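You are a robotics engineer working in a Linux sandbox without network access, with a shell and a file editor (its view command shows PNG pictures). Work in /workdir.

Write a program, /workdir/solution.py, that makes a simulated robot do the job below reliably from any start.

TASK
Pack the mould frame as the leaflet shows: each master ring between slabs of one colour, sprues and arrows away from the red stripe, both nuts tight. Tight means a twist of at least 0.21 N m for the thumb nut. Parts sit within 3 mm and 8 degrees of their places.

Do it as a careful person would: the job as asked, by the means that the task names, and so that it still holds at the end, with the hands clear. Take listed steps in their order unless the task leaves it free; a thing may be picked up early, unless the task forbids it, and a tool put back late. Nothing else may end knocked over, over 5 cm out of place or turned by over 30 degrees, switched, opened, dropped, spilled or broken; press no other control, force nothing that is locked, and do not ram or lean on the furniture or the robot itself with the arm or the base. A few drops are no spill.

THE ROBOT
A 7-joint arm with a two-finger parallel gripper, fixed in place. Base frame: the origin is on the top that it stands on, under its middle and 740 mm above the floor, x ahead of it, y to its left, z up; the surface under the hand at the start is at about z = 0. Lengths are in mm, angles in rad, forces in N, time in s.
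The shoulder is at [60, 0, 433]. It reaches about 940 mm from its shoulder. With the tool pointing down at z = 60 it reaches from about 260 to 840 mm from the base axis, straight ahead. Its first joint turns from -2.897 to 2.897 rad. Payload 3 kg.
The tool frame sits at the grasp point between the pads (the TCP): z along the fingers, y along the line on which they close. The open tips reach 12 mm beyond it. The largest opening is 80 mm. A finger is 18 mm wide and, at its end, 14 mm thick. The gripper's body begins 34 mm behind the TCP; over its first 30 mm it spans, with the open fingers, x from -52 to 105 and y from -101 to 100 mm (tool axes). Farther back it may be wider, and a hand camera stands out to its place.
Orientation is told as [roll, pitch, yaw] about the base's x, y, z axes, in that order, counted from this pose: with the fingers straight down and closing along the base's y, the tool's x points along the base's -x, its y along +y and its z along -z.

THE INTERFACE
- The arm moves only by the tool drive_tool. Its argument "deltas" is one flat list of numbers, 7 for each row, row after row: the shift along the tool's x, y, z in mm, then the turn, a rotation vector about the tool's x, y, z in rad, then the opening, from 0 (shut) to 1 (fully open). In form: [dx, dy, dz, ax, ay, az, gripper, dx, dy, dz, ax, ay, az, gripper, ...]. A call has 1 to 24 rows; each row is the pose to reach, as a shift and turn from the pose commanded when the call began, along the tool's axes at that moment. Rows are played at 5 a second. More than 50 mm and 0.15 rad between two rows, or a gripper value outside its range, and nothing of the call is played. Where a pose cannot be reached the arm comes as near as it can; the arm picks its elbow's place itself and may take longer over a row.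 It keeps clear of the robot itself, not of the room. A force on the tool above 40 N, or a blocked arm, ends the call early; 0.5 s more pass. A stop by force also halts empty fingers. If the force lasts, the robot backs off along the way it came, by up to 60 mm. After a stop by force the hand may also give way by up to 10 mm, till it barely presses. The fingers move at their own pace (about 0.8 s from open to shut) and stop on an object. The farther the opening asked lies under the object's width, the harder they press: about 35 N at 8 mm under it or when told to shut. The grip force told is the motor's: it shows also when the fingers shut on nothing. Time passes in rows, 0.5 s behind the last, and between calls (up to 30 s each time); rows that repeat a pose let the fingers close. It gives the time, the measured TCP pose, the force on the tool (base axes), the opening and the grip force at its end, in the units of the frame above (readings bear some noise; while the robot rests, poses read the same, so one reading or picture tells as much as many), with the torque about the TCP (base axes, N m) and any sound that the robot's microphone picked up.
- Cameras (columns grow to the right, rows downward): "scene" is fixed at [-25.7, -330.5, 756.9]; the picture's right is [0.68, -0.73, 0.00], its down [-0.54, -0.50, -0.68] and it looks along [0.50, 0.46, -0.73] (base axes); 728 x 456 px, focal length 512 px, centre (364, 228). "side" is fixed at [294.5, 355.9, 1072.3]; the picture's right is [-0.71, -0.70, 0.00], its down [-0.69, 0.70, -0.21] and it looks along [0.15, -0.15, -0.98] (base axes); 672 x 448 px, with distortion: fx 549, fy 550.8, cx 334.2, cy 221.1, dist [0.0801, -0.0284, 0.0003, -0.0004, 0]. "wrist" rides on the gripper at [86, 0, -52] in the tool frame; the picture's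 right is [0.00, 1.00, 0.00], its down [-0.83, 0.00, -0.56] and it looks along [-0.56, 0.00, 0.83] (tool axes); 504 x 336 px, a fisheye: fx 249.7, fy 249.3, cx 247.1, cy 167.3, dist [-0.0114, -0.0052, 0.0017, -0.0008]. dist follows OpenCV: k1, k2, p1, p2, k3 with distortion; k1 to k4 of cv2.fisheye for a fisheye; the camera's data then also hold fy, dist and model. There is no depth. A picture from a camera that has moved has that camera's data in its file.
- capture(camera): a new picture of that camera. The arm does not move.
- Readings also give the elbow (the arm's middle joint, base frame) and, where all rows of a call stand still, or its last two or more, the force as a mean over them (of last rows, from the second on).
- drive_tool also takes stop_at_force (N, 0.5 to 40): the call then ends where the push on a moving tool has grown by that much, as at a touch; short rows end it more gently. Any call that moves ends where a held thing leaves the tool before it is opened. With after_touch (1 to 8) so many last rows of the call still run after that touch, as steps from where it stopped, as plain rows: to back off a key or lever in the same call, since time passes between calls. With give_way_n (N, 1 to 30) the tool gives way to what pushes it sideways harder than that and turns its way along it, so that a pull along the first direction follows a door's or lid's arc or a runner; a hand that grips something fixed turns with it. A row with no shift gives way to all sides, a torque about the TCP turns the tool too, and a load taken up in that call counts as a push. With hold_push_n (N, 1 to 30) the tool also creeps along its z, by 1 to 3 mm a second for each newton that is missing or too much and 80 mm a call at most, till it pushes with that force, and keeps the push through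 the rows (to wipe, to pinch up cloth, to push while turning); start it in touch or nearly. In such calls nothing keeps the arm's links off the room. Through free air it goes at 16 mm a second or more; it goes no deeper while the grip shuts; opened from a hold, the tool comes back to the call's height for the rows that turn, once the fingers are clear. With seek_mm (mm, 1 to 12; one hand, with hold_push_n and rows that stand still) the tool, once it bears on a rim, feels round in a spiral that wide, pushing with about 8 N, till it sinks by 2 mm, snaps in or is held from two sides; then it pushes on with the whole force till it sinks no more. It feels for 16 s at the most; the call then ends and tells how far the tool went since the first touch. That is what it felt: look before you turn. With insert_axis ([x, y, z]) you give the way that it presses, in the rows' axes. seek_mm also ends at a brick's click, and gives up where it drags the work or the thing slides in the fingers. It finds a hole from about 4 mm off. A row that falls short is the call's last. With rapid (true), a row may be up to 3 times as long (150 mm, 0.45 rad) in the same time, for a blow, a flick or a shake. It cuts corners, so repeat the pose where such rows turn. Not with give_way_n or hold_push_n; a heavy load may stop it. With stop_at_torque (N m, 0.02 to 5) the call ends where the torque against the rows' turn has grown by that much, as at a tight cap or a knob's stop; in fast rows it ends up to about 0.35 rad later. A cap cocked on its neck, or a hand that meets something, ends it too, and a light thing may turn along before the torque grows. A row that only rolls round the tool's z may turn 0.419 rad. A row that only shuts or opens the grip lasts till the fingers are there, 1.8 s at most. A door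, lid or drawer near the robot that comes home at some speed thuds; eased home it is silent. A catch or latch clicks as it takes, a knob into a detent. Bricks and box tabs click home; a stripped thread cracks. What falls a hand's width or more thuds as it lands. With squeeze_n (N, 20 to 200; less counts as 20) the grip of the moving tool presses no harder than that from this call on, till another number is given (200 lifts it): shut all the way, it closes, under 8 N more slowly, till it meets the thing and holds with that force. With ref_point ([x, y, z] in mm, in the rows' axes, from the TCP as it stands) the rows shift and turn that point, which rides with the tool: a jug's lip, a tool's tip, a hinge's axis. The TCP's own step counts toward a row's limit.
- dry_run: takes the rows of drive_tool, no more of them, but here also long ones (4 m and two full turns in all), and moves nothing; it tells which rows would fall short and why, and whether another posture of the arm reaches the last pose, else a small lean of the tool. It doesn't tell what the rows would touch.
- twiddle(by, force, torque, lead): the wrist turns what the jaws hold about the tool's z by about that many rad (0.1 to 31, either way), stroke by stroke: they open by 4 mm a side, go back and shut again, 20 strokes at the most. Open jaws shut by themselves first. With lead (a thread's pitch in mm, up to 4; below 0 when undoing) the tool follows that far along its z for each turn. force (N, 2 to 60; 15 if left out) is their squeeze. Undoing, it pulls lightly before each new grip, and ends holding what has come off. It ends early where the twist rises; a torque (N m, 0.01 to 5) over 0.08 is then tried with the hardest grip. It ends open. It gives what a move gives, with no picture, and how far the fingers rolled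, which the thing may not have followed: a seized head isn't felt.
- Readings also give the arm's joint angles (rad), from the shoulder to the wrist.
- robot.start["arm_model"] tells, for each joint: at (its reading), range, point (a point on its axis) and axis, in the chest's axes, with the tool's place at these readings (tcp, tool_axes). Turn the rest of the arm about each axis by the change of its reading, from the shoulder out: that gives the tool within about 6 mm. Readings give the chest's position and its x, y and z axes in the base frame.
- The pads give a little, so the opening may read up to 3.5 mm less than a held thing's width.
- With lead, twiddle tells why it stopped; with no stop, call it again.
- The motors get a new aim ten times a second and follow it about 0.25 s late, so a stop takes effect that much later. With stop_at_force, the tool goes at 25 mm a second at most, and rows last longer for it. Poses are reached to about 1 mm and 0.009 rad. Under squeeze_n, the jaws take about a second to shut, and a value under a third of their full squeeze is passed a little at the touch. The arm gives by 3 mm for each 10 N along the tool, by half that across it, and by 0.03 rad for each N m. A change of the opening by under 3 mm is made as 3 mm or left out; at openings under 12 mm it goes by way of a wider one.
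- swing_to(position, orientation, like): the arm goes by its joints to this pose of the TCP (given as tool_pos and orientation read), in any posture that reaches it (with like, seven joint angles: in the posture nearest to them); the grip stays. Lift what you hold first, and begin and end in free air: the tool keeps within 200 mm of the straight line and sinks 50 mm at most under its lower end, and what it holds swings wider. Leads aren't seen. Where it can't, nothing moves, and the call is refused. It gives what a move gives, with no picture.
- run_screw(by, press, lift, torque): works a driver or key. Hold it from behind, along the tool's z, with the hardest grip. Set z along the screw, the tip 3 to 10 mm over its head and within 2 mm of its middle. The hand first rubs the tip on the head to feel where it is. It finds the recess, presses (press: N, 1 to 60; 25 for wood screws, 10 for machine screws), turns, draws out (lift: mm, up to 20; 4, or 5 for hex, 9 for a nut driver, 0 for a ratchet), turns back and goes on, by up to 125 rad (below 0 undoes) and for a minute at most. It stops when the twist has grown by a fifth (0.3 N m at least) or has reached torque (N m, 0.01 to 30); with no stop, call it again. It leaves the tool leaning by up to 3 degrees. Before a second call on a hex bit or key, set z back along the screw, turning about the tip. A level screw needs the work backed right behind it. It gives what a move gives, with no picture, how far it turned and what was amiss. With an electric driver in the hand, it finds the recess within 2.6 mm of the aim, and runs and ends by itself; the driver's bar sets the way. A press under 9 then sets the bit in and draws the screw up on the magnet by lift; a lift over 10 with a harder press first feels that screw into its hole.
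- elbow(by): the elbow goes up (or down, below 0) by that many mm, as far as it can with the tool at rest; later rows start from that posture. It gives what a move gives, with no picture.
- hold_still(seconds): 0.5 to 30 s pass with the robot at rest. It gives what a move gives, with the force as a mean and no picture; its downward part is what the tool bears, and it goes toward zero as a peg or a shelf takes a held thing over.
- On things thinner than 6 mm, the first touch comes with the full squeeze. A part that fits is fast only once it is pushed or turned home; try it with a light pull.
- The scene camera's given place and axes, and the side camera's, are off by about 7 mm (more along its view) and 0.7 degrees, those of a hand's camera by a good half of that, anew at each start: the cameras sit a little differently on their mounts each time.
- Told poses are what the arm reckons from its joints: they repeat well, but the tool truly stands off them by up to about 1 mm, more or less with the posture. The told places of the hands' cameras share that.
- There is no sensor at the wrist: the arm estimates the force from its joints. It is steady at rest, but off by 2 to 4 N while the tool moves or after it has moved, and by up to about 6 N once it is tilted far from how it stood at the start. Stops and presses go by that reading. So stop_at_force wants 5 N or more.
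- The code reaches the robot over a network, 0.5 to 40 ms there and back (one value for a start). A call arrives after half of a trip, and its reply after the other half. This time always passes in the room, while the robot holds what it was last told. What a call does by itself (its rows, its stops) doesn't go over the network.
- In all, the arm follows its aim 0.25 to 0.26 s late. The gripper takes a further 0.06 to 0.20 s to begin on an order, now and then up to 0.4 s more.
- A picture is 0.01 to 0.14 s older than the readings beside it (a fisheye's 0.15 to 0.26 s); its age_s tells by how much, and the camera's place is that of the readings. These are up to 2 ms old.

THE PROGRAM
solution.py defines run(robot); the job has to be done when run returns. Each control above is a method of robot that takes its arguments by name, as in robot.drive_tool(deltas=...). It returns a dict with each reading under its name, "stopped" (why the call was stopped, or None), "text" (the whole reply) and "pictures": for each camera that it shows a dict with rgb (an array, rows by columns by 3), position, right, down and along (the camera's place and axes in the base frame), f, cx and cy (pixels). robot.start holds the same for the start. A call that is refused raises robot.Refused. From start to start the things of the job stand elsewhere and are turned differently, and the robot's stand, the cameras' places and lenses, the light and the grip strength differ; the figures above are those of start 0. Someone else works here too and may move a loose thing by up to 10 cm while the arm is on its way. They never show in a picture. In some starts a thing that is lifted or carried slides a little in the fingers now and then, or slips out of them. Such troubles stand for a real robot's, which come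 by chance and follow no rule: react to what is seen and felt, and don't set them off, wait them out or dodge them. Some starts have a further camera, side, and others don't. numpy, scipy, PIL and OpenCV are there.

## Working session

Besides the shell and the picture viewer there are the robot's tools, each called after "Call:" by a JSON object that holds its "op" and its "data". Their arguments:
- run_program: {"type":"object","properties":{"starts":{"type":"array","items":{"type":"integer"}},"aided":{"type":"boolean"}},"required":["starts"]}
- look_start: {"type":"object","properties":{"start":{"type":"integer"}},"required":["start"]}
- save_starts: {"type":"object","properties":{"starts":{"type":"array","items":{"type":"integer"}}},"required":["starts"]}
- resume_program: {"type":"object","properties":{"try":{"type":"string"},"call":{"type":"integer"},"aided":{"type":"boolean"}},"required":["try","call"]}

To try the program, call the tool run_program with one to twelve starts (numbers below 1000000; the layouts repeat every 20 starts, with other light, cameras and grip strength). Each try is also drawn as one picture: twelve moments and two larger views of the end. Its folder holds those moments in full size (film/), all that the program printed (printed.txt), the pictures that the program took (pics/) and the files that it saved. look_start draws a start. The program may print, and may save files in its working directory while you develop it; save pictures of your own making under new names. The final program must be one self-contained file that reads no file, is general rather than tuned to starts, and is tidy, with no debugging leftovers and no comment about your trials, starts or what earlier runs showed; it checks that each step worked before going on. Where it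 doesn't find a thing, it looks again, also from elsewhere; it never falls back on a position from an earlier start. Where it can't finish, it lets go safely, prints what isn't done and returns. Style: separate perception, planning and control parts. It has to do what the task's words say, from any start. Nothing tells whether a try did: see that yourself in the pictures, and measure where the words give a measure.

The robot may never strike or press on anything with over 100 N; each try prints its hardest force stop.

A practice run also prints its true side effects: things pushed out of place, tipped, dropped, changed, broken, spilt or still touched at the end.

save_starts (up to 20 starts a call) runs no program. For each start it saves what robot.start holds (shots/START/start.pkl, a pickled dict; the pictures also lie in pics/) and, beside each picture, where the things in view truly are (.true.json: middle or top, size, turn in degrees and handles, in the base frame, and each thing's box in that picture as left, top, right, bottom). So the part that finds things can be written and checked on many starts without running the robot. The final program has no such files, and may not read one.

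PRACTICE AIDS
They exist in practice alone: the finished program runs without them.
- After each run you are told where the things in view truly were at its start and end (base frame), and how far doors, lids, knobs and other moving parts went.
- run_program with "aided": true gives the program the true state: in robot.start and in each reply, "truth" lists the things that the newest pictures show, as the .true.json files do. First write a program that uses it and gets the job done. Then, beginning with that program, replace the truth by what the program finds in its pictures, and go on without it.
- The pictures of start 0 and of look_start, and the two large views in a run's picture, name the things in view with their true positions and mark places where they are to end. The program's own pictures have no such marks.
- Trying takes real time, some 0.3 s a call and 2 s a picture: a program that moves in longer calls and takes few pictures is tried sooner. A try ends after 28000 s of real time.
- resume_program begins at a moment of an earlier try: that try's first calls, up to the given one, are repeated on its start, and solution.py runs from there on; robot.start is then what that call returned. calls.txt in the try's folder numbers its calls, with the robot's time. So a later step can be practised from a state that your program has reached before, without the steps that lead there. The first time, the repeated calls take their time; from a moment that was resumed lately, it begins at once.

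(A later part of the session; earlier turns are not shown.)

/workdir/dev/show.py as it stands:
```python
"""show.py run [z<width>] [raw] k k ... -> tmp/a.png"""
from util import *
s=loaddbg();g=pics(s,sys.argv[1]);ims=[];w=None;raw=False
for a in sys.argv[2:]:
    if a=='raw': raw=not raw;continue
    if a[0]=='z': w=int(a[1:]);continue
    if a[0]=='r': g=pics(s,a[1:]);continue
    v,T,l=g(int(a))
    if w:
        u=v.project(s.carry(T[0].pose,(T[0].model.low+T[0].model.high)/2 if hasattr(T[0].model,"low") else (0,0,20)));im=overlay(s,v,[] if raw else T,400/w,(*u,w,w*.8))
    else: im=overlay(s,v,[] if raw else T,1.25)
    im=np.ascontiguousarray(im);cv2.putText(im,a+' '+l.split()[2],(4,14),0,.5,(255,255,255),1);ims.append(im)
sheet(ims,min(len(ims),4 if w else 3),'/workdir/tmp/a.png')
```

```bash
cd /workdir && cat src/40_control.py
```

```text
# ======================================================================================
# Control
# ======================================================================================

TIGHT = 0.21                                  # N m
WRIST_GIVE = 0.03                             # rad for each N m


class Failure(Exception):
    """A step did not work."""


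class Impasse(Exception):
    """The job cannot go on."""


class Arm:
    """Moves the tool by absolute poses, and keeps track of the pose that is commanded."""

    def __init__(self, robot, planner):
        self.robot, self.planner, self.mount = robot, planner, Mount()
        self.read(robot.start)
        self.aim, self.opening = self.pose, self.width

    def read(self, reply):
        axes = Rotation.from_euler("xyz", reply["orientation"]).as_matrix() @ DOWN[:3, :3]
        self.pose, self.width = rigid(axes, reply["tool_pos"]), reply["grip_width"]
        self.force, self.torque = np.array(reply["wrist_force"]), np.array(reply["ft_torque"])
        self.angles = np.array(reply["joint angles"])

    def view_of(self, picture):
        view = View(picture, self.mount, self.width)
        self.mount.note(self.pose, view.told)
        return view

    def look(self):
        return self.view_of(self.robot.capture(camera="wrist")["pictures"]["wrist"])

    def play(self, poses, **options):
        """Drives through the poses, one for each row."""
        first = 0
        while first < len(poses):
            batch = poses[first:first + 24]
            steps = [step_of(inverse(self.aim) @ p) for p in batch]
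            count = max(1, len(list(itertools.takewhile(lambda step: np.linalg.norm(step[3:]) < 2.7, steps))))
            rows = [np.r_[step, np.clip(self.opening / 80, 0, 1)] for step in steps[:count]]
            try:
                reply = self.robot.drive_tool(deltas=np.ravel(rows).tolist(), **options)
            except self.robot.Refused as refusal:
                raise Failure(f"a move was refused: {refusal}") from refusal
            self.read(reply)
            if reply["stopped"] or "out of reach" in reply["text"]:
                self.aim = self.pose
                raise Failure(reply["stopped"] or "a pose is out of reach")
            self.aim, first = batch[count - 1], first + count
            if self.opening == 0 and self.width < 2:
                raise Failure("the fingers are empty")

    def move(self, *waypoints, stride=40.0, settle=0, **options):
        """Goes through the waypoints by at most `stride` a row, then rests for `settle` rows."""
        poses, at = [], self.aim
        for goal in waypoints:
            swing = 8 * np.linalg.norm(step_of(inverse(at) @ self.planner.between(at, goal, 1 / 8))[3:])
            count = int(np.ceil(max(np.linalg.norm(goal[:3, 3] - at[:3, 3]) / stride, swing / 0.135) - 1e-6))
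            poses += [self.planner.between(at, goal, (k + 1) / count) for k in range(count)]
            at = goal
        self.play(poses + [at] * settle, **options)

    def swing(self, goal, posture):
        """Goes by the joints to a pose. Tells whether the arm found a way."""
        orientation = Rotation.from_matrix(goal[:3, :3] @ DOWN[:3, :3].T).as_euler("xyz")
        try:
            reply = self.robot.swing_to(position=goal[:3, 3].tolist(), orientation=orientation.tolist(), like=posture.tolist())
        except self.robot.Refused:
            log('swing refused', goal, posture)  # DBG
            return False
        self.read(reply)
        self.aim = self.pose if reply["stopped"] else goal
        if reply["stopped"]:
            raise Failure(reply["stopped"])
        return True

    def grip(self, opening):
        self.opening = opening
        self.play([self.aim] * 3)

    def come_down_to(self, goal, size):
        """Comes to rest at the goal from just above it, again if a load of this size is not true to it."""
        for allowed in (0.3, 0.35, 0.4, 0.5, np.inf):
            self.move(raised(goal, 4), goal, settle=2)
            error = step_of(inverse(goal) @ self.pose)
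            if np.hypot(*error[:2]) + 0.5 * size * abs(error[5]) < allowed:
                break
            if size * abs(error[5]) > 0.25:
                self.play([raised(goal, 4) @ turn(z=0.03 + allowed / 50)])

    def lag(self):
        """How far something holds the tool up over its commanded height."""
        return self.pose[2, 3] - self.aim[2, 3]

    def sink(self, goal):
        """Lowers the load to the goal, feeling round under a light push wherever it catches.

        Gives the height that is left.
        """
        for height in np.arange(0, self.aim[2, 3] - goal[2, 3] - 0.5, 2.0)[::-1]:
            level = raised(goal, height)
            self.play([level] * 2)
            for radius in (1.0, 1.6, 2.4):
                if self.lag() > 1:
                    log('caught', height, self.lag(), inverse(level) @ self.pose, self.force, self.torque)  # DBG
                    circle = [pose(radius * np.cos(a), radius * np.sin(a)) @ level for a in np.arange(10) * np.pi / 4]
                    self.play(circle + [level] * 3)
            if self.lag() > 2:
                break
        return self.pose[2, 3] - goal[2, 3]

    def roll(self, angle):
        count = int(np.ceil(abs(angle) / 0.38))
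        self.play([self.aim @ turn(z=angle * (k + 1) / count) for k in range(count)])

    def grip_nut(self):
        self.grip(0.0)
        if abs(self.width - NUT_WIDTH) > 3:
            raise Failure("the fingers do not hold the nut")

    def spin_down(self, stroke, heights):
        """Runs a held nut down in long strokes, going to the next height after each. Ends open, half rolled back."""
        for height in heights:
            if self.opening:
                self.roll(-stroke / 2)
                self.grip_nut()
            self.roll(stroke)
            log('stroke', self.lag(), self.force, self.torque, self.width)  # DBG
            self.opening = NUT_WIDTH + 9
            self.play([self.aim])
            self.play([at_height(self.aim, height)])
            self.roll(-stroke / 2)

    def twist(self):
        """Turns a nut on slowly by one stroke, or till it is tight, and tells whether it is.

        A tight nut bears more than the torque asked, and stands while the fingers ride over its knurls.
        """
        def feel():
            self.play([self.aim @ turn(z=step)] * 2)
            return (self.torque[2] + step_of(inverse(self.pose) @ self.aim)[5] / WRIST_GIVE) / 2

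        back, step, torques, widths, tight = 2.5, 0.08, [], [], False
        self.roll(-back)
        free = [feel() for _ in range(8)]
        self.grip_nut()
        while len(torques) < 52 and not tight:
            torques.append(feel() - np.mean(free))
            widths.append(self.width)
            rises = np.diff(widths[-20:])
            tight = sum(torque > TIGHT for torque in torques[-20:]) >= 3 and rises[rises > 0.15].sum() > 0.85
        log('torque', tight, np.mean(free), np.array(torques))  # DBG
        self.grip(NUT_WIDTH + 9)
        self.roll(back - step * len(free + torques))
        return tight
```

```bash
cd /workdir && cat src/50_job.py
```

```text
# ======================================================================================
# The job
# ======================================================================================

STOCK = {PLATE: 1, FRAME: 2, HOLDER: 1, NUT: 2, RING: 3, PIN: 2, **dict.fromkeys(SLABS, 2)}   # slabs count by colour
AROUND = [pose(x, y) for x, y in ((-240, 70), (-240, -130), (0, -140), (240, -90), (240, 110), (0, 130))]
STEADY = (0.6, 0.6, 0.6, 0.003, 0.003, 0.004)  # how far the mould may seem off its known pose


class Job:
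    def __init__(self, robot):
        self.robot = robot
        self.reach = Reach(robot.start)
        self.planner = Planner(self.reach)
        self.arm = Arm(robot, self.planner)
        self.stack = Stack(Thing(BASE, np.eye(4)))
        self.mould = None                     # the stack at its pose
        self.loose = []                       # the things round it
        self.leaflet = np.zeros((0, 3))
        self.chance = np.random.default_rng(0)
        self.load = None                      # the part in the hand, with its pose in the tool frame
        self.last = None                      # where that part lay, or where it left the hand
        self.strays_first = True              # whether parts that lie askew or on others are taken first

    # ---------------------------------------------------------------------------- moving

    def known(self, but=None):
        packed = [Thing(thing.model, self.mould.pose @ thing.pose) for thing in self.stack.things if self.mould]
        return packed + [thing for thing in self.loose if thing is not but]

    def obstacles(self, but=None):
        return np.vstack([STAND, self.leaflet] + [thing.points for thing in self.known(but)])

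    def travel(self, goal):
        way = self.planner.route(self.arm.aim, goal, self.load, self.obstacles())
        self.arm.move(*way, stride=20 if self.load else 40, settle=3)

    def fly(self, goal):
        """Takes the empty hand to a pose, by the joints where it can, so that the elbow stays upright."""
        arm = self.arm
        plan = self.planner.swing(arm.aim, arm.angles, goal, self.obstacles())
        if plan:
            arm.move(plan[0])
            arm.swing(*plan[1:])
        arm.opening = 80.0
        self.travel(goal)

    def look_at(self, target, height, yaw=None, avoid=()):
        yaw = yaw_of(self.arm.aim) if yaw is None else yaw
        tool = self.planner.viewpoint(target, height, self.obstacles(), yaw, avoid)
        if tool is None:
            raise Failure("there is no pose from which to see that place")
        self.fly(tool)
        return self.arm.look()

    # --------------------------------------------------------------------------- finding

    def overviews(self):
        """Views of the whole bench: those of the start, then new ones from high above."""
        pictures = self.robot.start["pictures"]
        yield self.arm.view_of(pictures["wrist"])
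        yield from (View(picture) for name, picture in pictures.items() if name != "wrist")
        for bearing in (0, 0.8, -0.8, 1.6, -1.6):
            self.fly(pose(*self.reach.shoulder[:2], 330, bearing) @ pose(450) @ DOWN)
            yield self.arm.look()
            yield View(self.robot.capture(camera="scene")["pictures"]["scene"])

    def find_mould(self):
        """Finds the base plate. Gives a view of it from above."""
        for overview in self.overviews():
            for rough in detect(overview, BASE, self.reach.shoulder, 750):
                self.arm.move(at_height(self.arm.aim, max(self.arm.aim[2, 3], 300)))
                view = self.look_at(carry(rough.pose, (0, 70, 0)), 290, yaw_of(rough.pose) + np.pi / 2)
                for base in detect(view, BASE, rough.pose[:, 3], 100):
                    self.mould = Thing(self.stack, base.pose)
                    return view
        raise Failure("the base plate is nowhere to be seen")

    def calibrate(self):
        """Finds the hand camera's true mount and the base plate's exact pose from views all round."""
        views = []
        for yaw, height, y in ((0, 200, 0), (0, 90, 0), (-1, 110, 0), (1.2, 110, 0), (2.1, 100, -10), (np.pi, 90, -25)):
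            tool = self.mould.pose @ pose(0, y, height, np.pi / 2 + yaw) @ DOWN
            if self.reach.slack(tool) > 5 and clearance(tool, 80, self.obstacles()) > 15:
                self.fly(tool)
                views.append(self.arm.look())
        base = Thing(BASE, self.mould.pose)
        misfit = calibrate(self.arm.mount, views, [base])
        log('calib', len(views), misfit, self.arm.mount.correction, base.pose, pic=(views[1], [base]))  # DBG
        if misfit > 0.6:
            raise Failure("the views of the base plate do not agree")
        self.mould.pose = base.pose

    def missing(self, model):
        return max(0, STOCK[model] - len(alike(self.known(), model)))

    def take_stock(self, view, models=(PLATE, FRAME, HOLDER, *BEDS, NUT, RING)):
        """Notes the parts that a view shows lying on the bench and that are not known yet."""
        eye = view.camera[:3, 3]
        middle = eye[:2] - 0.45 * eye[2] * view.tool[:2, 0]
        for model in filter(self.missing, models):
            for thing in detect(view, model, middle, 1.1 * eye[2], self.missing(model), self.known()):
                if self.missing(model) and all(other.gap(thing.points).min() > -4 for other in self.known()):
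                    self.loose.append(thing)
                    self.planner.note_bench(thing.pose[:, 3])
                    if model is HOLDER:
                        self.loose += [Thing(PIN, thing.pose @ pose(x, 0, 4)) for x in (-30, 30)]
                    log('stock', thing.model.name, thing.pose, thing.support, colour_match(view, thing))  # DBG
        log('survey', pic=(view, self.loose or [self.mould]))  # DBG

    def survey(self, height, turned):
        """Looks over the bench round the mould, from one side, till no part is missing."""
        for spot in AROUND:
            if any(self.missing(model) for model in STOCK):
                yaw = yaw_of(self.mould.pose) + np.pi / 2 + turned
                self.take_stock(self.look_at((self.mould.pose @ spot)[:3, 3], height, yaw))

    def search(self, model, last, hunches=()):
        """Looks from three sides round a pose, if a part of this kind has got away."""
        if self.missing(model):
            views = []
            for _ in range(3):
                views.append(self.look_at(last[:3, 3] * [1, 1, 0], 140, avoid=[view.tool for view in views]))
            self.loose += find_stray(views, model, last, hunches, self.known(), self.leaflet, self.chance)
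            for view in views:
                self.take_stock(view)

    def confirm(self, view, part, within):
        """Updates a part's pose from a near view. Tells whether it is still there, and forgets it if not."""
        others = self.known(part)
        if within > 5 and part.is_level and part.pose[2, 3] < 1 and part.model is not PIN:
            found = detect(view, part.model, part.pose[:, 3], within, 1, others)
            log('confirm', part.model.name, [(t.model.name, _fmt(inverse(part.pose) @ t.pose), _fmt(t.support), _fmt(colour_match(view, t))) for t in found], pic=(view, found or [part]))  # DBG
        else:
            seen = locate(view, part, min(within, 4), 0.04, others)
            log('confirm', part.model.name, inverse(part.pose) @ seen.pose, seen.support, colour_match(view, seen), pic=(view, [seen]))  # DBG
            found = [seen] * bool(sureness(view, seen) > 0.45)
        if found and found[0].model is part.model:
            part.pose = found[0].pose
            return True
        self.loose = [thing for thing in self.loose if thing is not part] + found[:1]
        return False

    def at_hand(self, model):
        """The loose parts of a kind. Looks again if one is missing, or may have been taken for its twin."""
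        self.search(model, self.last)
        if not any(thing.model is model for thing in self.loose):
            for twin in alike(self.loose, model):
                self.confirm(self.look_at(twin.middle, 90), twin, 40)
                self.search(model, twin.pose)
        for spot in AROUND:
            self.search(model, self.mould.pose @ spot)
        return [thing for thing in self.loose if thing.model is model]

    def find(self, model, seat):
        """A loose part of this kind, just seen from near, as are its neighbours."""
        for attempt in range(4):
            parts = self.at_hand(model)
            if not parts and attempt > 1:
                raise Impasse(f"no {model.name} is to be found")
            if not parts:
                continue
            strays = [part for part in parts if self.strays_first and not (part.is_level and part.pose[2, 3] < 5)]
            plans = [(self.planner.grasp_to_fit(part, seat, self.obstacles(part)), part) for part in strays or parts]
            (_, grasp, _), part = min(plans, key=lambda plan: plan[0][0])
            view = self.look_at(part.middle, 90, yaw_of(part.pose @ grasp.tool) if grasp else None)
            if self.confirm(view, part, 40):
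                for other in self.loose:
                    if other is not part and other.gap(part.points).min() < 50:
                        seen = locate(view, other, others=self.known(other))
                        other.pose = seen.pose if seen.support > 0.7 else other.pose
                return part
            self.last = part.pose
        raise Failure(f"the {model.name} is not where it was seen")

    # -------------------------------------------------------------------------- handling

    def take(self, part, grasp):
        """Picks a part up. A grasp that fails stays barred."""
        def over(height):
            tool = part.pose @ grasp.tool
            return pose(*height * unit([0, 0, 1] - tool[2, 1] * tool[:3, 1])) @ tool

        arm = self.arm
        arm.opening, self.last = grasp.opening, part.pose
        self.planner.barred.append(over(0))
        self.travel(at_height(over(25), max(over(25)[2, 3], 72)))
        arm.move(over(25), stride=5, settle=3, stop_at_force=12)
        if not self.confirm(arm.look(), part, 2.5):
            raise Failure(f"the {part.model.name} is gone from its place")
        self.loose.remove(part)
        arm.move(over(20), over(0), stride=5, settle=2, stop_at_force=10)
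        arm.grip(0.0)
        if not grasp.width - 5 < arm.width < (grasp.width + grasp.opening) / 2:
            raise Failure(f"the fingers missed the {part.model.name}")
        self.planner.barred = []
        view = arm.look()
        model = part.model
        if model in SLABS and arm.width > 30:
            model = squashed(model, abs(grasp.tool[0, 1]) > 0.7, arm.width)
        seen = refine([view], Thing(model, part.pose), (0.6, 1, 0.2, 0.003, 0.003, 0.02), self.known(), view.tool)
        log('shut', arm.width, inverse(view.tool) @ seen.pose @ grasp.tool, seen.support, pic=(view, [seen]))  # DBG
        self.load = Thing(model, inverse(view.tool) @ seen.pose)
        arm.move(raised(arm.aim, 20), stride=10)

    def drag(self, part):
        """Draws a part that can't be gripped into the open with the finger tips, if they get at it. Tells whether."""
        arm, ends = self.arm, self.planner.drag(part, self.obstacles(part))
        log('drag', part.pose, *(ends or ()))  # DBG
        self.planner.barred, self.last = [], part.pose
        self.loose.remove(part)
        if ends:
            self.travel(at_height(ends[0], max(ends[0][2, 3] + 20, 72)))
            arm.grip(1.0)
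            arm.move(raised(ends[0], 6), stride=5, stop_at_force=10)
            arm.move(ends[0], stride=2)
            arm.move(ends[1], stride=4, stop_at_force=15)
            arm.move(raised(arm.aim, 30), stride=15)
        return bool(ends)

    def check_load(self):
        """Takes a picture and updates from it how the load sits in the fingers. Gives the view and the part."""
        view = self.arm.look()
        part = find_in_hand(view, Thing(self.load.model, view.tool @ self.load.pose), [self.mould])
        self.load.pose = inverse(view.tool) @ part.pose
        return view, part

    def unload(self):
        if self.load:
            self.load, self.last = None, self.arm.pose @ self.load.pose

    def let_go(self):
        self.unload()
        if self.arm.opening == 0:
            self.arm.grip(min(80.0, self.arm.width + 8))

    def put_down(self, place):
        """Sets the load down beside the mould."""
        arm = self.arm
        self.travel(raised(place, 22) @ inverse(self.load.pose))
        self.check_load()
        tool = place @ inverse(self.load.pose)
        arm.move(raised(tool, 12), stride=5)
        arm.sink(raised(tool, 0.3))
        self.let_go()
        arm.move(raised(arm.aim, 30), stride=15)

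    def line_up(self, step, place):
        """Brings the load over its place on the base plate. Gives the tool's pose with the load at that place."""
        arm, load = self.arm, self.load
        self.travel(raised(self.mould.pose @ place, step.hover + 9) @ inverse(load.pose))
        for _ in range(3):
            view, part = self.check_load()
            if part.support < 0.3:
                raise Failure(f"the {step.model.name} sits askew in the fingers")
            mould = refine([view], self.mould, STEADY, [part], pivot=self.mould.pose @ place)
            seat = pose(*(mould.pose @ place - self.mould.pose @ place)[:3, 3]) @ self.mould.pose @ place
            goal = (mould.pose @ place if load.model.radius > 60 else seat) @ inverse(load.pose)
            log('align', inverse(raised(goal, step.hover + 9)) @ view.tool, 'mould', inverse(self.mould.pose @ place) @ mould.pose @ place, mould.support, pic=(view, [part, mould]))  # DBG
            arm.come_down_to(raised(goal, step.hover), load.model.radius * bool(load.model.period))
            if apart(goal, view.tool) < 1.5:
                break
        return goal

    def insert(self, step, place):
        """Lowers the load into its place, as far as the fingers can follow."""
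        arm = self.arm
        for _ in range(3):
            tool = self.line_up(step, place)
            tips = lowest(tool, finger_boxes(arm.width)) - (tool @ self.load.pose)[2, 3]
            left = arm.sink(raised(tool, max(step.rest + 0.2, step.rim + 0.8 - tips)))
            log('sunk', left, arm.force)  # DBG
            if left < 1.8:
                return
            arm.move(raised(tool, step.hover), stride=6)
        raise Failure(f"the {step.model.name} does not go in")

    def press_home(self, step):
        """Presses a slab down with the finger tips till it is flush with its frame."""
        arm = self.arm
        flush = pose(*carry(self.mould.pose @ step.seat, (0, 0, LAYER + TIP)), yaw_of(arm.aim)) @ DOWN
        self.travel(raised(flush, 20))
        arm.grip(14.0)
        arm.move(raised(flush, 10), stride=5)
        for height in np.arange(7.5, -3, -2.5):
            arm.play([raised(flush, height)] * 2)
            if arm.lag() > 4:
                break
        proud = arm.pose[2, 3] - flush[2, 3]
        log('pressed', proud, arm.force)  # DBG
        if proud > 1.8:
            raise Failure(f"the {step.model.name} stands proud")

    def sits(self, step):
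        """Whether the camera shows the part in its seat."""
        seat = self.mould.pose @ step.seat
        view = self.look_at(seat[:3, 3], 100)
        mould = refine([view], self.mould, STEADY, [Thing(step.model, seat)], seat)
        seat = mould.pose @ step.seat
        part = refine([view], Thing(step.model, seat), (1, 1, 0.3, 0.005, 0.005, 0.05), [mould])
        log('placed', inverse(seat) @ part.pose, part.support, colour_match(view, part), pic=(view, [part, mould]))  # DBG
        return sureness(view, part) > 0.6 and is_seated(part, seat, 2)

    def nut_hold(self, step):
        """The tool's pose on the seated nut, with the last joint in the middle of its range."""
        stud = (self.mould.pose @ step.seat)[:3, 3]
        return hold_at(*stud[:2], stud[2] + NUT_GRIP, self.reach.bearing(stud) + self.reach.roll_middle)

    def screw_on(self, step):
        """Puts the held nut on its stud and runs it down till it is tight."""
        arm, hold, stroke = self.arm, self.nut_hold(step), np.radians(300)
        spun = yaw_of(hold) + stroke / 2 - yaw_of(self.mould.pose @ step.seat @ inverse(self.load.pose))
        self.insert(step, step.seat @ pose(yaw=spun))
        arm.play([pose(*arm.aim[:2, 3], arm.aim[2, 3] - 1.9, yaw_of(arm.aim)) @ DOWN] * 2)
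        log('preload', arm.lag(), arm.force)  # DBG
        self.unload()
        turns = np.arange(stroke, step.rest / PITCH * 2 * np.pi, stroke) / (2 * np.pi)
        arm.spin_down(stroke, hold[2, 3] + step.rest - PITCH * turns)
        self.tighten()

    def tighten(self):
        if not any(self.arm.twist() for _ in range(12)):
            raise Impasse("the nut does not get tight")

    def plan_fetch(self, part, seat):
        bare_base = Thing(BASE, self.mould.pose) if part.model is PIN else None
        for turning, place in itertools.product((True, False), ways_to_turn(part)):
            part.pose = place
            plan = self.planner.grasp_to_fetch(part, seat, self.obstacles(part), bare_base, turning)
            if plan:
                return plan
        return None

    def ready(self, model, seat):
        """A loose part, the grasp to fit it and its pose in the seat. A part that lies badly is laid better first."""
        for _ in range(6):
            part = self.find(model, seat)
            _, grasp, place = self.planner.grasp_to_fit(part, seat, self.obstacles(part))
            if grasp:
                log('grasp', _, grasp.tool)  # DBG
                return part, grasp, place
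            plan = self.plan_fetch(part, seat) if len(self.planner.barred) < 2 else None
            if plan is None:
                self.strays_first = self.drag(part)
                self.search(model, part.pose)
                break
            grasp, place = plan
            log('fetch', grasp.tool, part.pose, place, 'tools', part.pose @ grasp.tool, place @ grasp.tool)  # DBG
            self.take(part, grasp)
            self.put_down(place)
            self.loose += [Thing(part.model, place)] * bool(part.is_level)
            self.search(model, place)
        raise Failure(f"the hand cannot get at the {model.name}")

    def bring(self, step):
        """Finds the step's part and puts it in its seat."""
        part, grasp, place = self.ready(step.model, self.mould.pose @ step.seat)
        self.take(part, grasp)
        if step.model is NUT:
            self.screw_on(step)
        else:
            self.insert(step, inverse(self.mould.pose) @ place)
            self.let_go()
        if step.model in SLABS:
            self.press_home(step)
        self.arm.move(raised(self.arm.aim, 25), stride=13)
        if not self.sits(step):
            raise Failure(f"the {step.model.name} does not sit in its place")

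    def free_hand(self):
        """Puts back what the hand still holds, and lifts it clear."""
        arm = self.arm
        log('recover', arm.width, arm.pose, pic=(arm.look(), [Thing(self.load.model, arm.pose @ self.load.pose)] if self.load else [self.mould]))  # DBG
        if self.load and arm.width > 2:
            arm.move(raised(arm.aim, 10), stride=5)
            self.put_down(self.last)
        else:
            self.let_go()
            arm.move(raised(arm.aim, 30), stride=15)

    def recover(self, step):
        """Finds out where the part has got to after a failure. If it is in its seat, finishes the step and tells so."""
        arm, seat = self.arm, self.mould.pose @ step.seat
        self.free_hand()
        self.search(step.model, self.last, [seat, raised(seat, step.rest)])
        proud = 9 if step.model in SLABS else step.rest + 2
        seated = [part for part in self.loose if part.model is step.model and is_seated(part, seat, proud)]
        if not seated:
            return False
        self.loose.remove(seated[0])
        if step.model is NUT:
            arm.opening = NUT_WIDTH + 9
            self.travel(raised(self.nut_hold(step), 30))
            arm.move(self.nut_hold(step), stride=5, stop_at_force=10)
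            self.tighten()
        if step.model in SLABS:
            self.press_home(step)
        arm.move(raised(arm.aim, 25), stride=13)
        return True

    def fit(self, step):
        self.last, self.planner.barred, self.strays_first = self.mould.pose, [], True
        for attempt in range(12):
            try:
                if not (attempt and self.recover(step)):
                    self.bring(step)
                self.stack.things.append(Thing(step.model, step.seat))
                return
            except Failure as failure:
                log('FAIL', failure)  # DBG
                print(f"{step.model.name}: {failure}")
        raise Impasse(f"the {step.model.name} could not be fitted")

    def prepare(self):
        view = self.find_mould()
        self.leaflet = find_leaflet(view, self.mould.pose)
        self.calibrate()
        self.leaflet = find_leaflet(view, self.mould.pose)
        self.take_stock(view, [PLATE, FRAME])
        for height, turned in ((180, 0), (130, np.pi), (150, np.pi / 2)):
            self.survey(height, turned)


def run(robot):
    job, steps = Job(robot), packing_steps()
    try:
        job.prepare()
        while steps:
            job.fit(steps[0])
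            steps.pop(0)
        print("The mould frame is packed and both nuts are tight.")
    except (Failure, Impasse) as failure:
        print(f"Stopped: {failure}. Not done: {', '.join(step.model.name for step in steps)}.")
    try:
        job.free_hand()
        job.arm.move(at_height(job.arm.aim, max(job.arm.aim[2, 3], 180)))
    except Failure as failure:
        print(f"The hand could not be drawn back: {failure}.")
```

```bash
cd /workdir && cat dev/build.py dev/ed.py tmp/after.py tmp/drop.py; cat dev/lg.sh; cat tmp/dbg1.py tmp/dbg2.py; ls dev tmp | head -100
```

```text
"""build.py [final] | [first last [rundir]] [extra.py]"""
import sys,glob,pickle,zlib,base64
src=''.join(open(f).read() for f in sorted(glob.glob('/workdir/src/*.py')))
a=sys.argv[1:];extra=''
if a and a[-1].endswith('.py'): extra=open(a.pop()).read()
if a==['final']:
    src=''.join(l for l in src.splitlines(True) if '# DBG' not in l).rstrip()+'\n'
else:
    first,last=(int(a[0]),int(a[1])) if a else (0,99);res=None
    if len(a)>2:
        n,_,k=a[2].partition('_');d=glob.glob(f'/workdir/runs/{int(n):03d}_start{k or "*"}')[0];st=pickle.load(open(d+'/dbg.pkl','rb'))['states'][first]
        res=base64.b64encode(zlib.compress(pickle.dumps(st))).decode();print('resume',d.split('/')[-1],'call',st['call'])
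    src+=open('/workdir/dev/debug.py').read()+f'_FIRST,_LAST,_RESUME={first},{last},{res!r}\n'+extra
compile(src,'solution.py','exec');open('/workdir/solution.py','w').write(src)
def sub(p,a,b,cnt=1):
    s=open(p).read();assert a in s,(p,a);open(p,'w').write(s.replace(a,b) if cnt==0 else s.replace(a,b,cnt))
def between(p,a,b,new):
    s=open(p).read();i=s.index(a);j=s.index(b,i) if b else len(s);open(p,'w').write(s[:i]+new+s[j:])
H,M,P,L,C,J=['/workdir/src/'+n+'.py' for n in ('00_head','10_models','20_perception','30_planning','40_control','50_job')]
def _before(job):
    job.arm.aim=job.arm.pose;job.arm.opening=job.arm.width;_N[0]=0
_RNG=[None];_TODO=[False]
_fit=Job.fit;_travel=Job.travel
def _fit2(self,step):
    if _RNG[0] is None: _RNG[0]=np.random.default_rng(int(abs(self.robot.start['pictures']['scene']['position'][0])*1000)+_SEED)
    _TODO[0]=_RNG[0].random()<_PROB.get(step.model.name.split()[-1],0)
    _fit(self,step)
def _travel2(self,goal):
    if not(self.load and _TODO[0]): return _travel(self,goal)
    _TODO[0]=False;arm=self.arm;got=[]
    arm.play=lambda poses,**k: got.extend(poses)
    _travel(self,goal);del arm.play
    n=int(_RNG[0].integers(1,len(got)-2));arm.play(got[:max(0,n-10)]);P=got[max(0,n-10):n+3]
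    rows=[np.r_[step_of(inverse(arm.aim)@p),min(1,(arm.width+9)/80)*(k>=len(P)-4)] for k,p in enumerate(P)]
    r=self.robot.drive_tool(deltas=np.ravel(rows).tolist());arm.read(r);arm.aim=arm.pose if r['stopped'] else P[-1];arm.width=0.0
    log('DROP',n,len(got),inverse(self.mould.pose)@arm.pose@self.load.pose)
    raise Failure('dropped')
Job.fit=_fit2;Job.travel=_travel2
_SEED=3;_PROB=dict(pin=.4,frame=.5,bed=.25,ring=.4,cover=.25,plate=.5,nut=.5)
#!/bin/bash
# lg.sh run_start from-regex to-regex [width] [lines] [exclude]
r=${1%_*};k=${1#*_}
grep -v "survey\|strays" /workdir/runs/$(printf %03d $r)_start$k/log.txt | awk '!s[$1 $3]++' | sed 's/; the commanded.*//' | sed -n "/$2/,/$3/p" | grep -vE "${6:-stroke|FAIL stopped}" | cut -c1-${4:-170} | head -${5:-40}
import sys;sys.path.insert(0,'dev')
from util import *
s=loaddbg()
class R: pass
def job(run,k):
    r=R();r.start=pickle.load(open('shots/%d/start.pkl'%(int(run.split('_')[1])%20),'rb'));j=s.Job(r)
    s._restore(j,pickle.load(open(rundir(run)+'/dbg.pkl','rb'))['states'][k]);return j
if __name__=='__main__':
    j=job('21_0',9);f=j.on_bench(s.FRAME)[0];print(f.pose[:3,3]);
    for y in (0,1,2): print(j.planner.viewpoint(f.pose[:3,3],90,j.obstacles(),y) is None)
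    for run,k,m in (('21_5',7,s.RING),('21_9',11,s.COVERS[1])):
        j=job(run,k);seat=j.mould.pose@s.packing_steps()[k].seat
        for t in j.on_bench(m):
            O=j.obstacles(t);print(s._fmt(t.pose))
            G=s.fetching_grasps(m);G=sorted(G,key=lambda g:-j.reach.slack(t.pose@g.tool))[:10]
            for g in G: print('  ',s._fmt(g.tool),'slack %.1f %.1f clear %.1f'%(j.reach.slack(t.pose@g.tool),j.reach.slack(s.raised(t.pose@g.tool,40)),s.clearance(t.pose@g.tool,g.opening,O)),'place %.1f %.1f'%(j.reach.slack(s.raised(seat@g.tool,10)),s.clearance(s.raised(seat@g.tool,10),g.width+6,O)))
from dbg1 import *
import time,straytest as S
s=S.s
import dbg1;dbg1.s=s
for a in sys.argv[1:]:
    run,k,p=a.split(':');j=job(run,int(k))
    for q,V,old,last,known,leaf,_ in S.cases(run):
        if q!=int(p): continue
        part=s.find_stray(V,old.model,last,[],known,leaf,np.random.default_rng(0))[0];j.loose=known[len(j.stack.things):]+[part];O=j.obstacles(part);seat=j.mould.pose@s.packing_steps()[int(k)].seat
        t=time.time();f=j.planner.grasp_to_fit(part,seat,O)[1];r=j.plan_fetch(part,seat)
        print(a,s._fmt(part.pose),'fit',f is not None,'%.0fs'%(time.time()-t),r and (r[0].width,s._fmt(part.pose@r[0].tool),s._fmt(r[1]),s._fmt(r[1]@r[0].tool),round(s.clearance(part.pose@r[0].tool,r[0].opening,O),1)))
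        if r is None:
            P=j.planner;print(s._fmt(s.inverse(j.mould.pose)@part.pose),part.pose)
            for G in (s.fetching_grasps(part.model),s.turning_grasps(part),s.end_grasps(part)):
                R=P.ranked(G,part,O);print(len(G),len(s.keeping_clear(G,[part])),len(R),len(s.keeping_clear([x for c,x in R],s.turned_back(part))),len(s.keeping_clear(s.keeping_clear(G,[part]),s.turned_back(part))),[(round(c,1),s._fmt(part.pose@x.tool)) for c,x in R[:2]])
            print([t.pose for t in s.turned_back(part)])
dev:
base.py
build.py
debug.py
dims.py
droptest.py
ed.py
lg.sh
plantest.py
show.py
straytest.py
sum.sh
util.py

tmp:
a.png
after.py
b.png
c.png
d1.py
dbg1.py
dbg2.py
dbg3.py
dbg4.py
drop.py
e1.py
e2.py
e3.py
e4.py
e5.py
e6.py
e7.py
g0.png
g1.png
g2.png
g3.png
g4.png
l1.py
nofetch.py
o1.txt
o2.txt
p1.txt
p2.txt
plotnut.py
probe.py
probe2.py
sol_cat.py
src_proto
src_v2
src_v3
src_v4
src_v5
t1.py
t2.py
t3.py
t4.py
t5.py
t6.py
t7.py
truth.py
x1.py
x2.py
x3.py
x4.py
x5.py
x6.py
x7.py
x8.py
x9.py
x_nut.py
```

```bash
cd /workdir && cat dev/straytest.py; cat dev/dbg*.py 2>/dev/null | head -80; ls runs | tail -20
```

```text
"""straytest.py [seed=N] [only=word] run[:pic] ... -> repeats the stray searches of runs offline"""
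from util import *
import time,re
s=loaddbg();ims=[];HUNCH=[];neg=0
def parse(txt):
    n=[float(x) for x in re.findall(r'-?\d+\.?\d*',txt[txt.index('['):txt.index(']')])]
    return s.pose(*n[:3],np.radians(n[3])) if 'yaw' in txt else s.motion([*n[:3],*np.array(n[3:])/1e3])
def cases(run):
    g=pics(s,run);L=open(rundir(run)+'/log.txt').read().splitlines();drop=None;prev=None;seen=None
    for i,l in enumerate(L):
        if 's == step' in l: st=g.states[int(l.split()[4])];mould=s._unpack(st['mould']);sp=s.packing_steps()[int(l.split()[4])];HUNCH[:]=[s.raised(mould.pose@sp.seat,h) for h in (0,sp.rest)]
        if ' DROP ' in l: drop=mould.pose@parse(l)
        if ' stray ' in l and ' stray ' not in L[i-1]:
            k=int(l.split('#')[-1]);V=[g(k+d)[0] for d in range(3)];old=g(k)[1][0]
            if seen is not None and seen.model is old.model and s.apart(seen.pose,old.pose)<6 and drop is None: continue
            seen=old
            known=[s.Thing(t.model,mould.pose@t.pose) for t in mould.model.things]+[t for t in g(k+3)[1] if not isinstance(t.model,s.Stack) and not(t.model.bodies is old.model.bodies and s.apart(t.pose,old.pose)<1)]
            last=g(k)[1][1].pose if len(g(k)[1])>1 else drop if drop is not None else s.pose(10,-15,20)@s.pose(*old.pose[:3,3],s.yaw_of(old.pose)+.1)
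            yield k,V,old,last,known,st['leaflet'].astype(float),drop is not None
            drop=None
if __name__=='__main__':
  only='';seed=0
  for a in sys.argv[1:]:
    if a=='neg': neg=1;continue
    if a.startswith('only='): only=a[5:];continue
    if a.startswith('seed='): seed=int(a[5:]);continue
    run,_,want=a.partition(':')
    for k,V,old,last,known,leaf,dropped in cases(run):
        if want and str(k) not in want.split(',') or only not in old.model.name or old.support<.45 and (neg or not dropped): continue
        t=time.time();s._LOG.clear();s._PICS.clear();f=s.find_stray(V,old.model,last,HUNCH,known+[old]*neg,leaf,np.random.default_rng(seed));T=s._unpack(s._PICS[0]['things'][0])
        d=np.linalg.norm(T.middle-old.middle);same=d<2.5 and T.model is old.model and T.support>old.support-.08
        res='/'.join(s._LOG[1].split()[-5:-1])
        if not neg and not same or want:
            print('\n',run,k,T.model.name,'%.0fs'%(time.time()-t),s._fmt(T.pose),res,'old',s._fmt(old.pose),'%.2f'%old.support,flush=True)
            for v in V: u=v.project(T.middle);w=int(min(420,max(80,T.model.span*1.8)));ims.append(overlay(s,v,[T],260/w,(*u,w,w*.8)))
        else: print(T.model.name.split()[-1],res,end=' ',flush=True)
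  if ims: sheet(ims[:24],6,'/workdir/tmp/a.png')
030_start7
030_start8
031_start20
031_start22
031_start28
031_start29
031_start3
031_start33
031_start36
031_start37
032_start36
033_start3
034_start41
034_start44
034_start45
034_start46
034_start47
034_start50
034_start55
034_start59
```

```bash
cd /workdir && dev/lg.sh 34_46 "== step 1 " "ZZZ" 200 40; grep -h "placed" runs/034_*/log.txt runs/031_*/log.txt | wc -l; for f in runs/034_*/log.txt runs/031_*/log.txt runs/030_*/log.txt; do awk '/== step/{s=$5} /placed/{if(s>=6&&s<=8)print}' $f; done | sed 's/.*placed//' | cut -c1-70 | head -40; sed -n 1,60p dev/debug.py
```

```text
57 117s == step 1 guide pin real 296
60 121s confirm guide pin [-0.59 1.23 0.00|0 0 0] 0.44 0.82 #11
60 121s grasp 2.54 [0.0 0.0 30.0|yaw -90.0 tilt 180.0]
63 126s confirm guide pin [0.30 -0.19 0.00|0 0 0] 0.80 0.68 #12
66 129s shut 7.10 [0.07 0.17 -0.21|0 2 -3] 0.54 #13
68 134s !! drive_tool stopped in row 14: the held thing left the tool
69 134s recover 0.00 [578.4 123.7 57.6|yaw -65.4 tilt 180.0] #14
81 147s stray guide pin [570.1 141.1 3.4|yaw 22.0 tilt 90.0] 0.75 0.77 0.72 0.95 #15
84 156s confirm guide pin [0.00 -1.74 0.43|-17 0 0] 0.49 0.87 #21
84 156s drag [571.2 139.6 3.4|yaw 22.9 tilt 90.0] [595.0 149.7 17.7|yaw 135.0 tilt 180.0] [570.3 124.9 17.7|yaw 135.0 tilt 180.0]
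100 189s stray guide pin [590.9 139.0 3.8|yaw -158.2 tilt 90.0] 0.85 0.75 0.73 0.95 #22
100 189s FAIL the hand cannot get at the guide pin
101 189s recover 80.00 [564.5 141.4 140.2|yaw -15.1 tilt 179.8] #28
105 198s confirm guide pin [-0.00 0.30 0.38|6 -0 0] 0.88 0.91 #29
105 198s drag [590.7 138.6 3.8|yaw -158.6 tilt 90.0] [577.9 133.6 18.1|yaw 135.0 tilt 180.0] [553.2 108.9 18.1|yaw 135.0 tilt 180.0]
121 234s stray guide pin [574.7 122.2 3.5|yaw -158.5 tilt 90.0] 0.77 0.70 0.74 0.98 #30
121 234s FAIL the hand cannot get at the guide pin
122 234s recover 79.70 [584.3 140.7 139.8|yaw -15.2 tilt 179.9] #36
126 244s confirm guide pin [-0.00 -0.11 0.33|10 -0 0] 0.91 0.91 #37
126 244s drag [574.3 122.1 3.5|yaw -159.1 tilt 90.0] [561.6 117.3 17.8|yaw 135.0 tilt 180.0] [536.8 92.5 17.8|yaw 135.0 tilt 180.0]
142 280s stray guide pin [523.6 94.2 3.7|yaw 21.9 tilt 90.0] 0.73 0.76 0.70 0.91 #38
142 280s FAIL the hand cannot get at the guide pin
143 280s recover 79.70 [567.7 124.2 139.8|yaw -14.8 tilt 179.9] #44
147 290s confirm guide pin [-0.00 0.37 -0.56|13 0 -0] 0.94 0.85 #45
147 290s drag [523.0 94.3 3.7|yaw 21.2 tilt 90.0] [538.5 100.4 18.0|yaw 135.0 tilt 180.0] [568.9 117.9 18.0|yaw 135.0 tilt 180.0]
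153 311s !! drive_tool stopped in row 3: the force on the tool passed its limit at 40 N (the readings are from after the stop)
154 311s recover 0.00 [541.6 102.2 20.2|yaw 134.8 tilt 179.6] #46
165 324s stray guide pin [559.2 109.3 3.5|yaw -158.2 tilt 90.0] 0.72 0.75 0.72 0.92 #47
168 334s confirm guide pin [0.00 0.38 -0.11|8 0 -0] 0.92 0.90 #53
168 334s drag [559.5 109.0 3.5|yaw -158.7 tilt 90.0] [541.0 101.9 17.8|yaw 135.0 tilt 180.0] [571.3 119.4 17.8|yaw 135.0 tilt 180.0]
174 356s !! drive_tool stopped in row 4: the force on the tool passed its limit at 40 N (the readings are from after the stop)
175 356s recover 1.60 [548.1 106.1 20.7|yaw 134.9 tilt 179.8] #54
186 369s stray guide pin [564.8 112.8 2.8|yaw -157.3 tilt 90.0] 0.70 0.71 0.74 0.96 #55
189 379s confirm guide pin [0.00 0.56 0.05|28 0 0] 0.88 0.90 #61
189 379s drag [565.0 112.3 2.8|yaw -158.9 tilt 90.0] [552.2 107.4 17.1|yaw 135.0 tilt 180.0] [577.0 132.1 17.1|yaw 135.0 tilt 180.0]
195 400s !! drive_tool stopped in row 2: the force on the tool passed its limit at 40 N (the readings are from after the stop)
196 400s recover 3.10 [555.2 108.6 20.1|yaw 135.0 tilt 180.0] #62
207 413s stray guide pin [565.4 112.9 3.2|yaw -157.9 tilt 90.0] 0.74 0.82 0.74 0.96 #63
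210 423s confirm guide pin [-0.00 0.27 0.41|15 0 0] 0.88 0.90 #69
210 423s drag [565.2 112.5 3.2|yaw -158.7 tilt 90.0] [552.4 107.5 17.5|yaw 135.0 tilt 180.0] [577.2 132.3 17.5|yaw 135.0 tilt 180.0]
204
 [-0.03 -0.12 -0.10|0 -1 -2] 0.91 0.83 #63
 [-0.17 -0.55 -0.17|-0 -0 14] 0.87 0.76 #78
 [-0.00 0.14 -0.15|1 1 33] 0.96 0.91 #83
 [0.21 -0.29 -0.03|1 -0 24] 0.80 0.83 #72
 [-0.04 -0.40 -0.08|0 -0 -52] 0.81 0.68 #77
 [0.01 -0.01 -0.10|-1 -0 15] 0.78 0.82 #110
 [-0.06 0.50 -0.11|1 0 -4] 0.76 0.81 #117
 [0.40 -0.51 -0.08|1 -0 -5] 0.89 0.76 #132
 [-0.62 -0.10 0.02|1 0 -4] 0.85 0.92 #163
 [0.11 -0.06 -0.16|-1 -0 11] 0.97 0.82 #59
 [-0.17 0.02 -0.09|-1 0 49] 0.93 0.76 #64
 [-0.05 0.08 -0.16|-0 1 12] 0.98 0.83 #79
 [-0.21 0.31 -0.03|1 0 -9] 0.75 0.86 #102
 [-0.34 -0.24 -0.10|-0 0 36] 0.90 0.71 #107
 [-0.04 -0.26 -0.02|0 0 -3] 0.81 0.83 #123
 [-0.22 0.29 -0.06|1 1 -11] 0.82 0.56 #138
 [0.11 0.13 -0.06|-0 -1 3] 0.92 0.84 #150
 [-0.39 -0.32 -0.15|-2 -0 7] 0.88 0.80 #117
 [-0.33 -0.52 -0.18|-1 -1 -37] 0.81 0.74 #122
 [-0.04 -0.36 -0.12|-0 0 13] 0.93 0.83 #140
 [0.25 -0.05 -0.01|0 0 -10] 0.75 0.83 #128
 [-0.17 -0.32 -0.00|1 0 41] 0.84 0.76 #133
 [0.36 0.04 -0.06|-1 -0 -5] 0.87 0.84 #138
 [0.28 -0.18 -0.07|1 0 14] 0.66 0.78 #67
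 [0.64 -0.03 0.04|-0 0 6] 0.62 0.59 #90
 [-0.50 1.24 0.07|-0 0 -3] 0.74 0.80 #111
 [-0.08 0.16 0.02|1 -0 4] 0.90 0.80 #60
 [-0.12 0.11 -0.12|1 0 -11] 0.70 0.47 #82
 [-0.42 0.07 -0.17|1 0 -68] 0.75 0.75 #108
 [0.16 -0.79 -0.06|1 1 -4] 0.83 0.84 #158
 [0.19 0.44 -0.09|0 -0 -3] 0.88 0.76 #182
 [0.21 -0.30 -0.07|1 -1 5] 0.78 0.91 #187
 [-0.00 0.23 -0.08|-1 -0 13] 0.88 0.83 #105
 [-0.04 -0.37 -0.16|-0 1 30] 0.85 0.79 #137
 [-0.15 -0.01 -0.11|1 0 4] 0.85 0.81 #75
 [0.06 -0.31 -0.09|1 -0 49] 0.94 0.71 #90
 [-0.54 0.91 -0.11|-1 -1 -28] 0.96 0.83 #105
 [0.05 -0.54 0.04|0 1 -5] 0.90 0.85 #75
 [0.19 0.12 -0.08|-1 0 37] 0.85 0.74 #80
 [-0.52 -0.21 -0.09|-0 1 -40] 0.84 0.78 #85


# ---- development harness ----
import pickle as _pk, io as _io, base64 as _b64, zlib as _zl, time as _tm, traceback as _tb
_LOG = []; _PICS = []; _N = [0]; _T = [0.0]
_MODELS = {m.name: m for m in list(globals().values()) + list(SLABS) if isinstance(m, Model)}
def _fmt(a):
    if isinstance(a, np.ndarray) and a.shape == (4, 4):
        s = step_of(a)
        if np.linalg.norm(s[3:]) < 0.3: return '[%.2f %.2f %.2f|%.0f %.0f %.0f]' % (*s[:3], *s[3:] * 1e3)
        return '[%.1f %.1f %.1f|yaw %.1f tilt %.1f]' % (*s[:3], np.degrees(yaw_of(a)), np.degrees(tilt_of(a)))
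    if isinstance(a, np.ndarray): return '(' + ' '.join('%.2f' % x for x in a.ravel()) + ')'
    if isinstance(a, (float, np.floating)): return '%.2f' % a
    return str(a)
def _pack(t): return ([_pack(x) for x in t.model.things] if isinstance(t.model, Stack) else t.model.name, t.pose.copy(), t.support)
def _unpack(p):
    if isinstance(p[0], str): return Thing(_MODELS[p[0]], p[1], p[2])
    st = Stack(_unpack(p[0][0])); st.things = [_unpack(x) for x in p[0]]; return Thing(st, p[1], p[2])
def log(*a, pic=None):
    line = '%d %.0fs ' % (_N[0], _T[0]) + ' '.join(_fmt(x) for x in a)
    if pic:
        v, ts = pic; line += ' #%d' % len(_PICS)
        _PICS.append(dict(line=line, lens={k: x for k, x in v.lens.items() if k != 'rgb'}, opening=v.opening, mount=(v.mount.on_tool, v.mount.bias, v.mount.correction), things=[_pack(t) for t in ts]))
    _LOG.append(line)
class _Spy:
    def __init__(s, r): s.r = r; s.start = r.start; s.Refused = r.Refused; s.calls = []; s.n = 0
    def __getattr__(s, name):
        def f(**kw):
            d = getattr(s.r, name)(**kw); _N[0] += 1; _T[0] = d.get('time', _T[0])
            if name == 'capture':
                for p in d['pictures'].values(): p['n'] = s.n; p['cam'] = kw['camera']
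                s.n += kw['camera'] == 'wrist'
            else:
                known = ('time', 'tool_pos', 'orientation', 'wrist_force', 'ft_torque', 'grip_', 'joint', 'elbow', 'chest')
                extra = ' / '.join(l for l in d['text'].split('\n') if not l.startswith(known))
                opts = {k: v for k, v in kw.items() if k != 'deltas'}
                s.calls.append('%d %s %s rows %d t %s p %s o %s F %s M %s g %s %s q %s | %s' % (_N[0], name, opts, len(kw.get('deltas', ())) // 7, d.get('time'), d.get('tool_pos'), d.get('orientation'), d.get('wrist_force'), d.get('ft_torque'), d.get('grip_width'), d.get('grip_force'), d.get('joint angles'), extra))
                extra = ' / '.join(l for l in extra.split(' / ') if not l.startswith(('mean force', 'stops so far')))
                if d['stopped'] or extra.strip(): log('!!', name, extra[:400])
            return d
        return f
def _state(job):
    m = job.arm.mount
    return dict(call=_N[0], pairs=m.pairs[:40], corr=m.correction, on=m.on_tool, bias=m.bias, mould=_pack(job.mould), bench=[_pack(t) for t in job.loose], aim=job.arm.aim, opening=job.arm.opening, places=job.planner.area, leaflet=job.leaflet.astype(np.float32))
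def _restore(job, s):
    m = job.arm.mount; m.pairs, m.correction, m.on_tool, m.bias = s['pairs'], s['corr'], s['on'], s['bias']
    job.mould = _unpack(s['mould']); job.stack = job.mould.model; [job.planner.note_bench(p) for p in s["places"]]; job.leaflet = s.get('leaflet', job.leaflet); job.loose = [_unpack(t) for t in s['bench'] if t[0] != 'leaflet']
    job.arm.aim, job.arm.opening = s["aim"], s["opening"]; _N[0] = s['call']
def _nutyaw(arm):
    d = arm.robot.r.capture(camera='wrist'); T = d.get('truth', []); T = T['things'] if isinstance(T, dict) and 'things' in T else T; _N[0] += 1
    return [(t['yaw'], t['foot_top_z'][0]) for t in T if 'nut' in t['name'] and np.hypot(*(np.array(t['centre'][:2]) - arm.pose[:2, 3])) < 10]
_sd, _tt = Arm.spin_down, Job.tighten
def _sd2(arm, *a): arm.y0 = _nutyaw(arm); _sd(arm, *a); arm.y1 = _nutyaw(arm)
def _tt2(job): _tt(job); y = _nutyaw(job.arm); a = job.arm; log('NUT', a.y0, a.y1, y, y and a.y0 and (a.y0[0][0] - y[0][0]) % 360)
Arm.spin_down, Job.tighten = _sd2, _tt2
def run(robot):
    spy = _Spy(robot); job = Job(spy); states = {}; t0 = _tm.time()
    try:
        if _RESUME: _restore(job, _pk.loads(_zl.decompress(_b64.b64decode(_RESUME))))
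        else: job.prepare()
```

```bash
cd /workdir && python3 dev/show.py 34_46 15 16 17 21 && python3 tmp/dbg2.py 34_46:1:15 2>&1 | cut -c1-250
```

```text
34_46:1:15 [570.1 141.1 3.4|yaw 22.0 tilt 90.0] fit False 2s None
[-41.7 59.4 3.3|yaw 156.7 tilt 90.0] [[  0.    -0.37   0.93 570.14]
 [  0.     0.93   0.37 141.05]
 [ -1.     0.     0.     3.35]
 [  0.     0.     0.     1.  ]]
216 0 0 0 0 []
1116 132 0 0 0 []
3024 264 0 0 0 []
[array([[  0.93,  -0.37,   0.  , 587.76],
       [  0.37,   0.93,   0.  , 148.16],
       [ -0.  ,   0.  ,   1.  ,   0.  ],
       [  0.  ,   0.  ,   0.  ,   1.  ]]), array([[ -0.93,  -0.37,   0.  , 587.76],
       [ -0.37,   0.93,   0.  , 148.16],
       [ -0.  ,  -0.  ,  -1.  ,  38.  ],
       [  0.  ,   0.  ,   0.  ,   1.  ]])]
```

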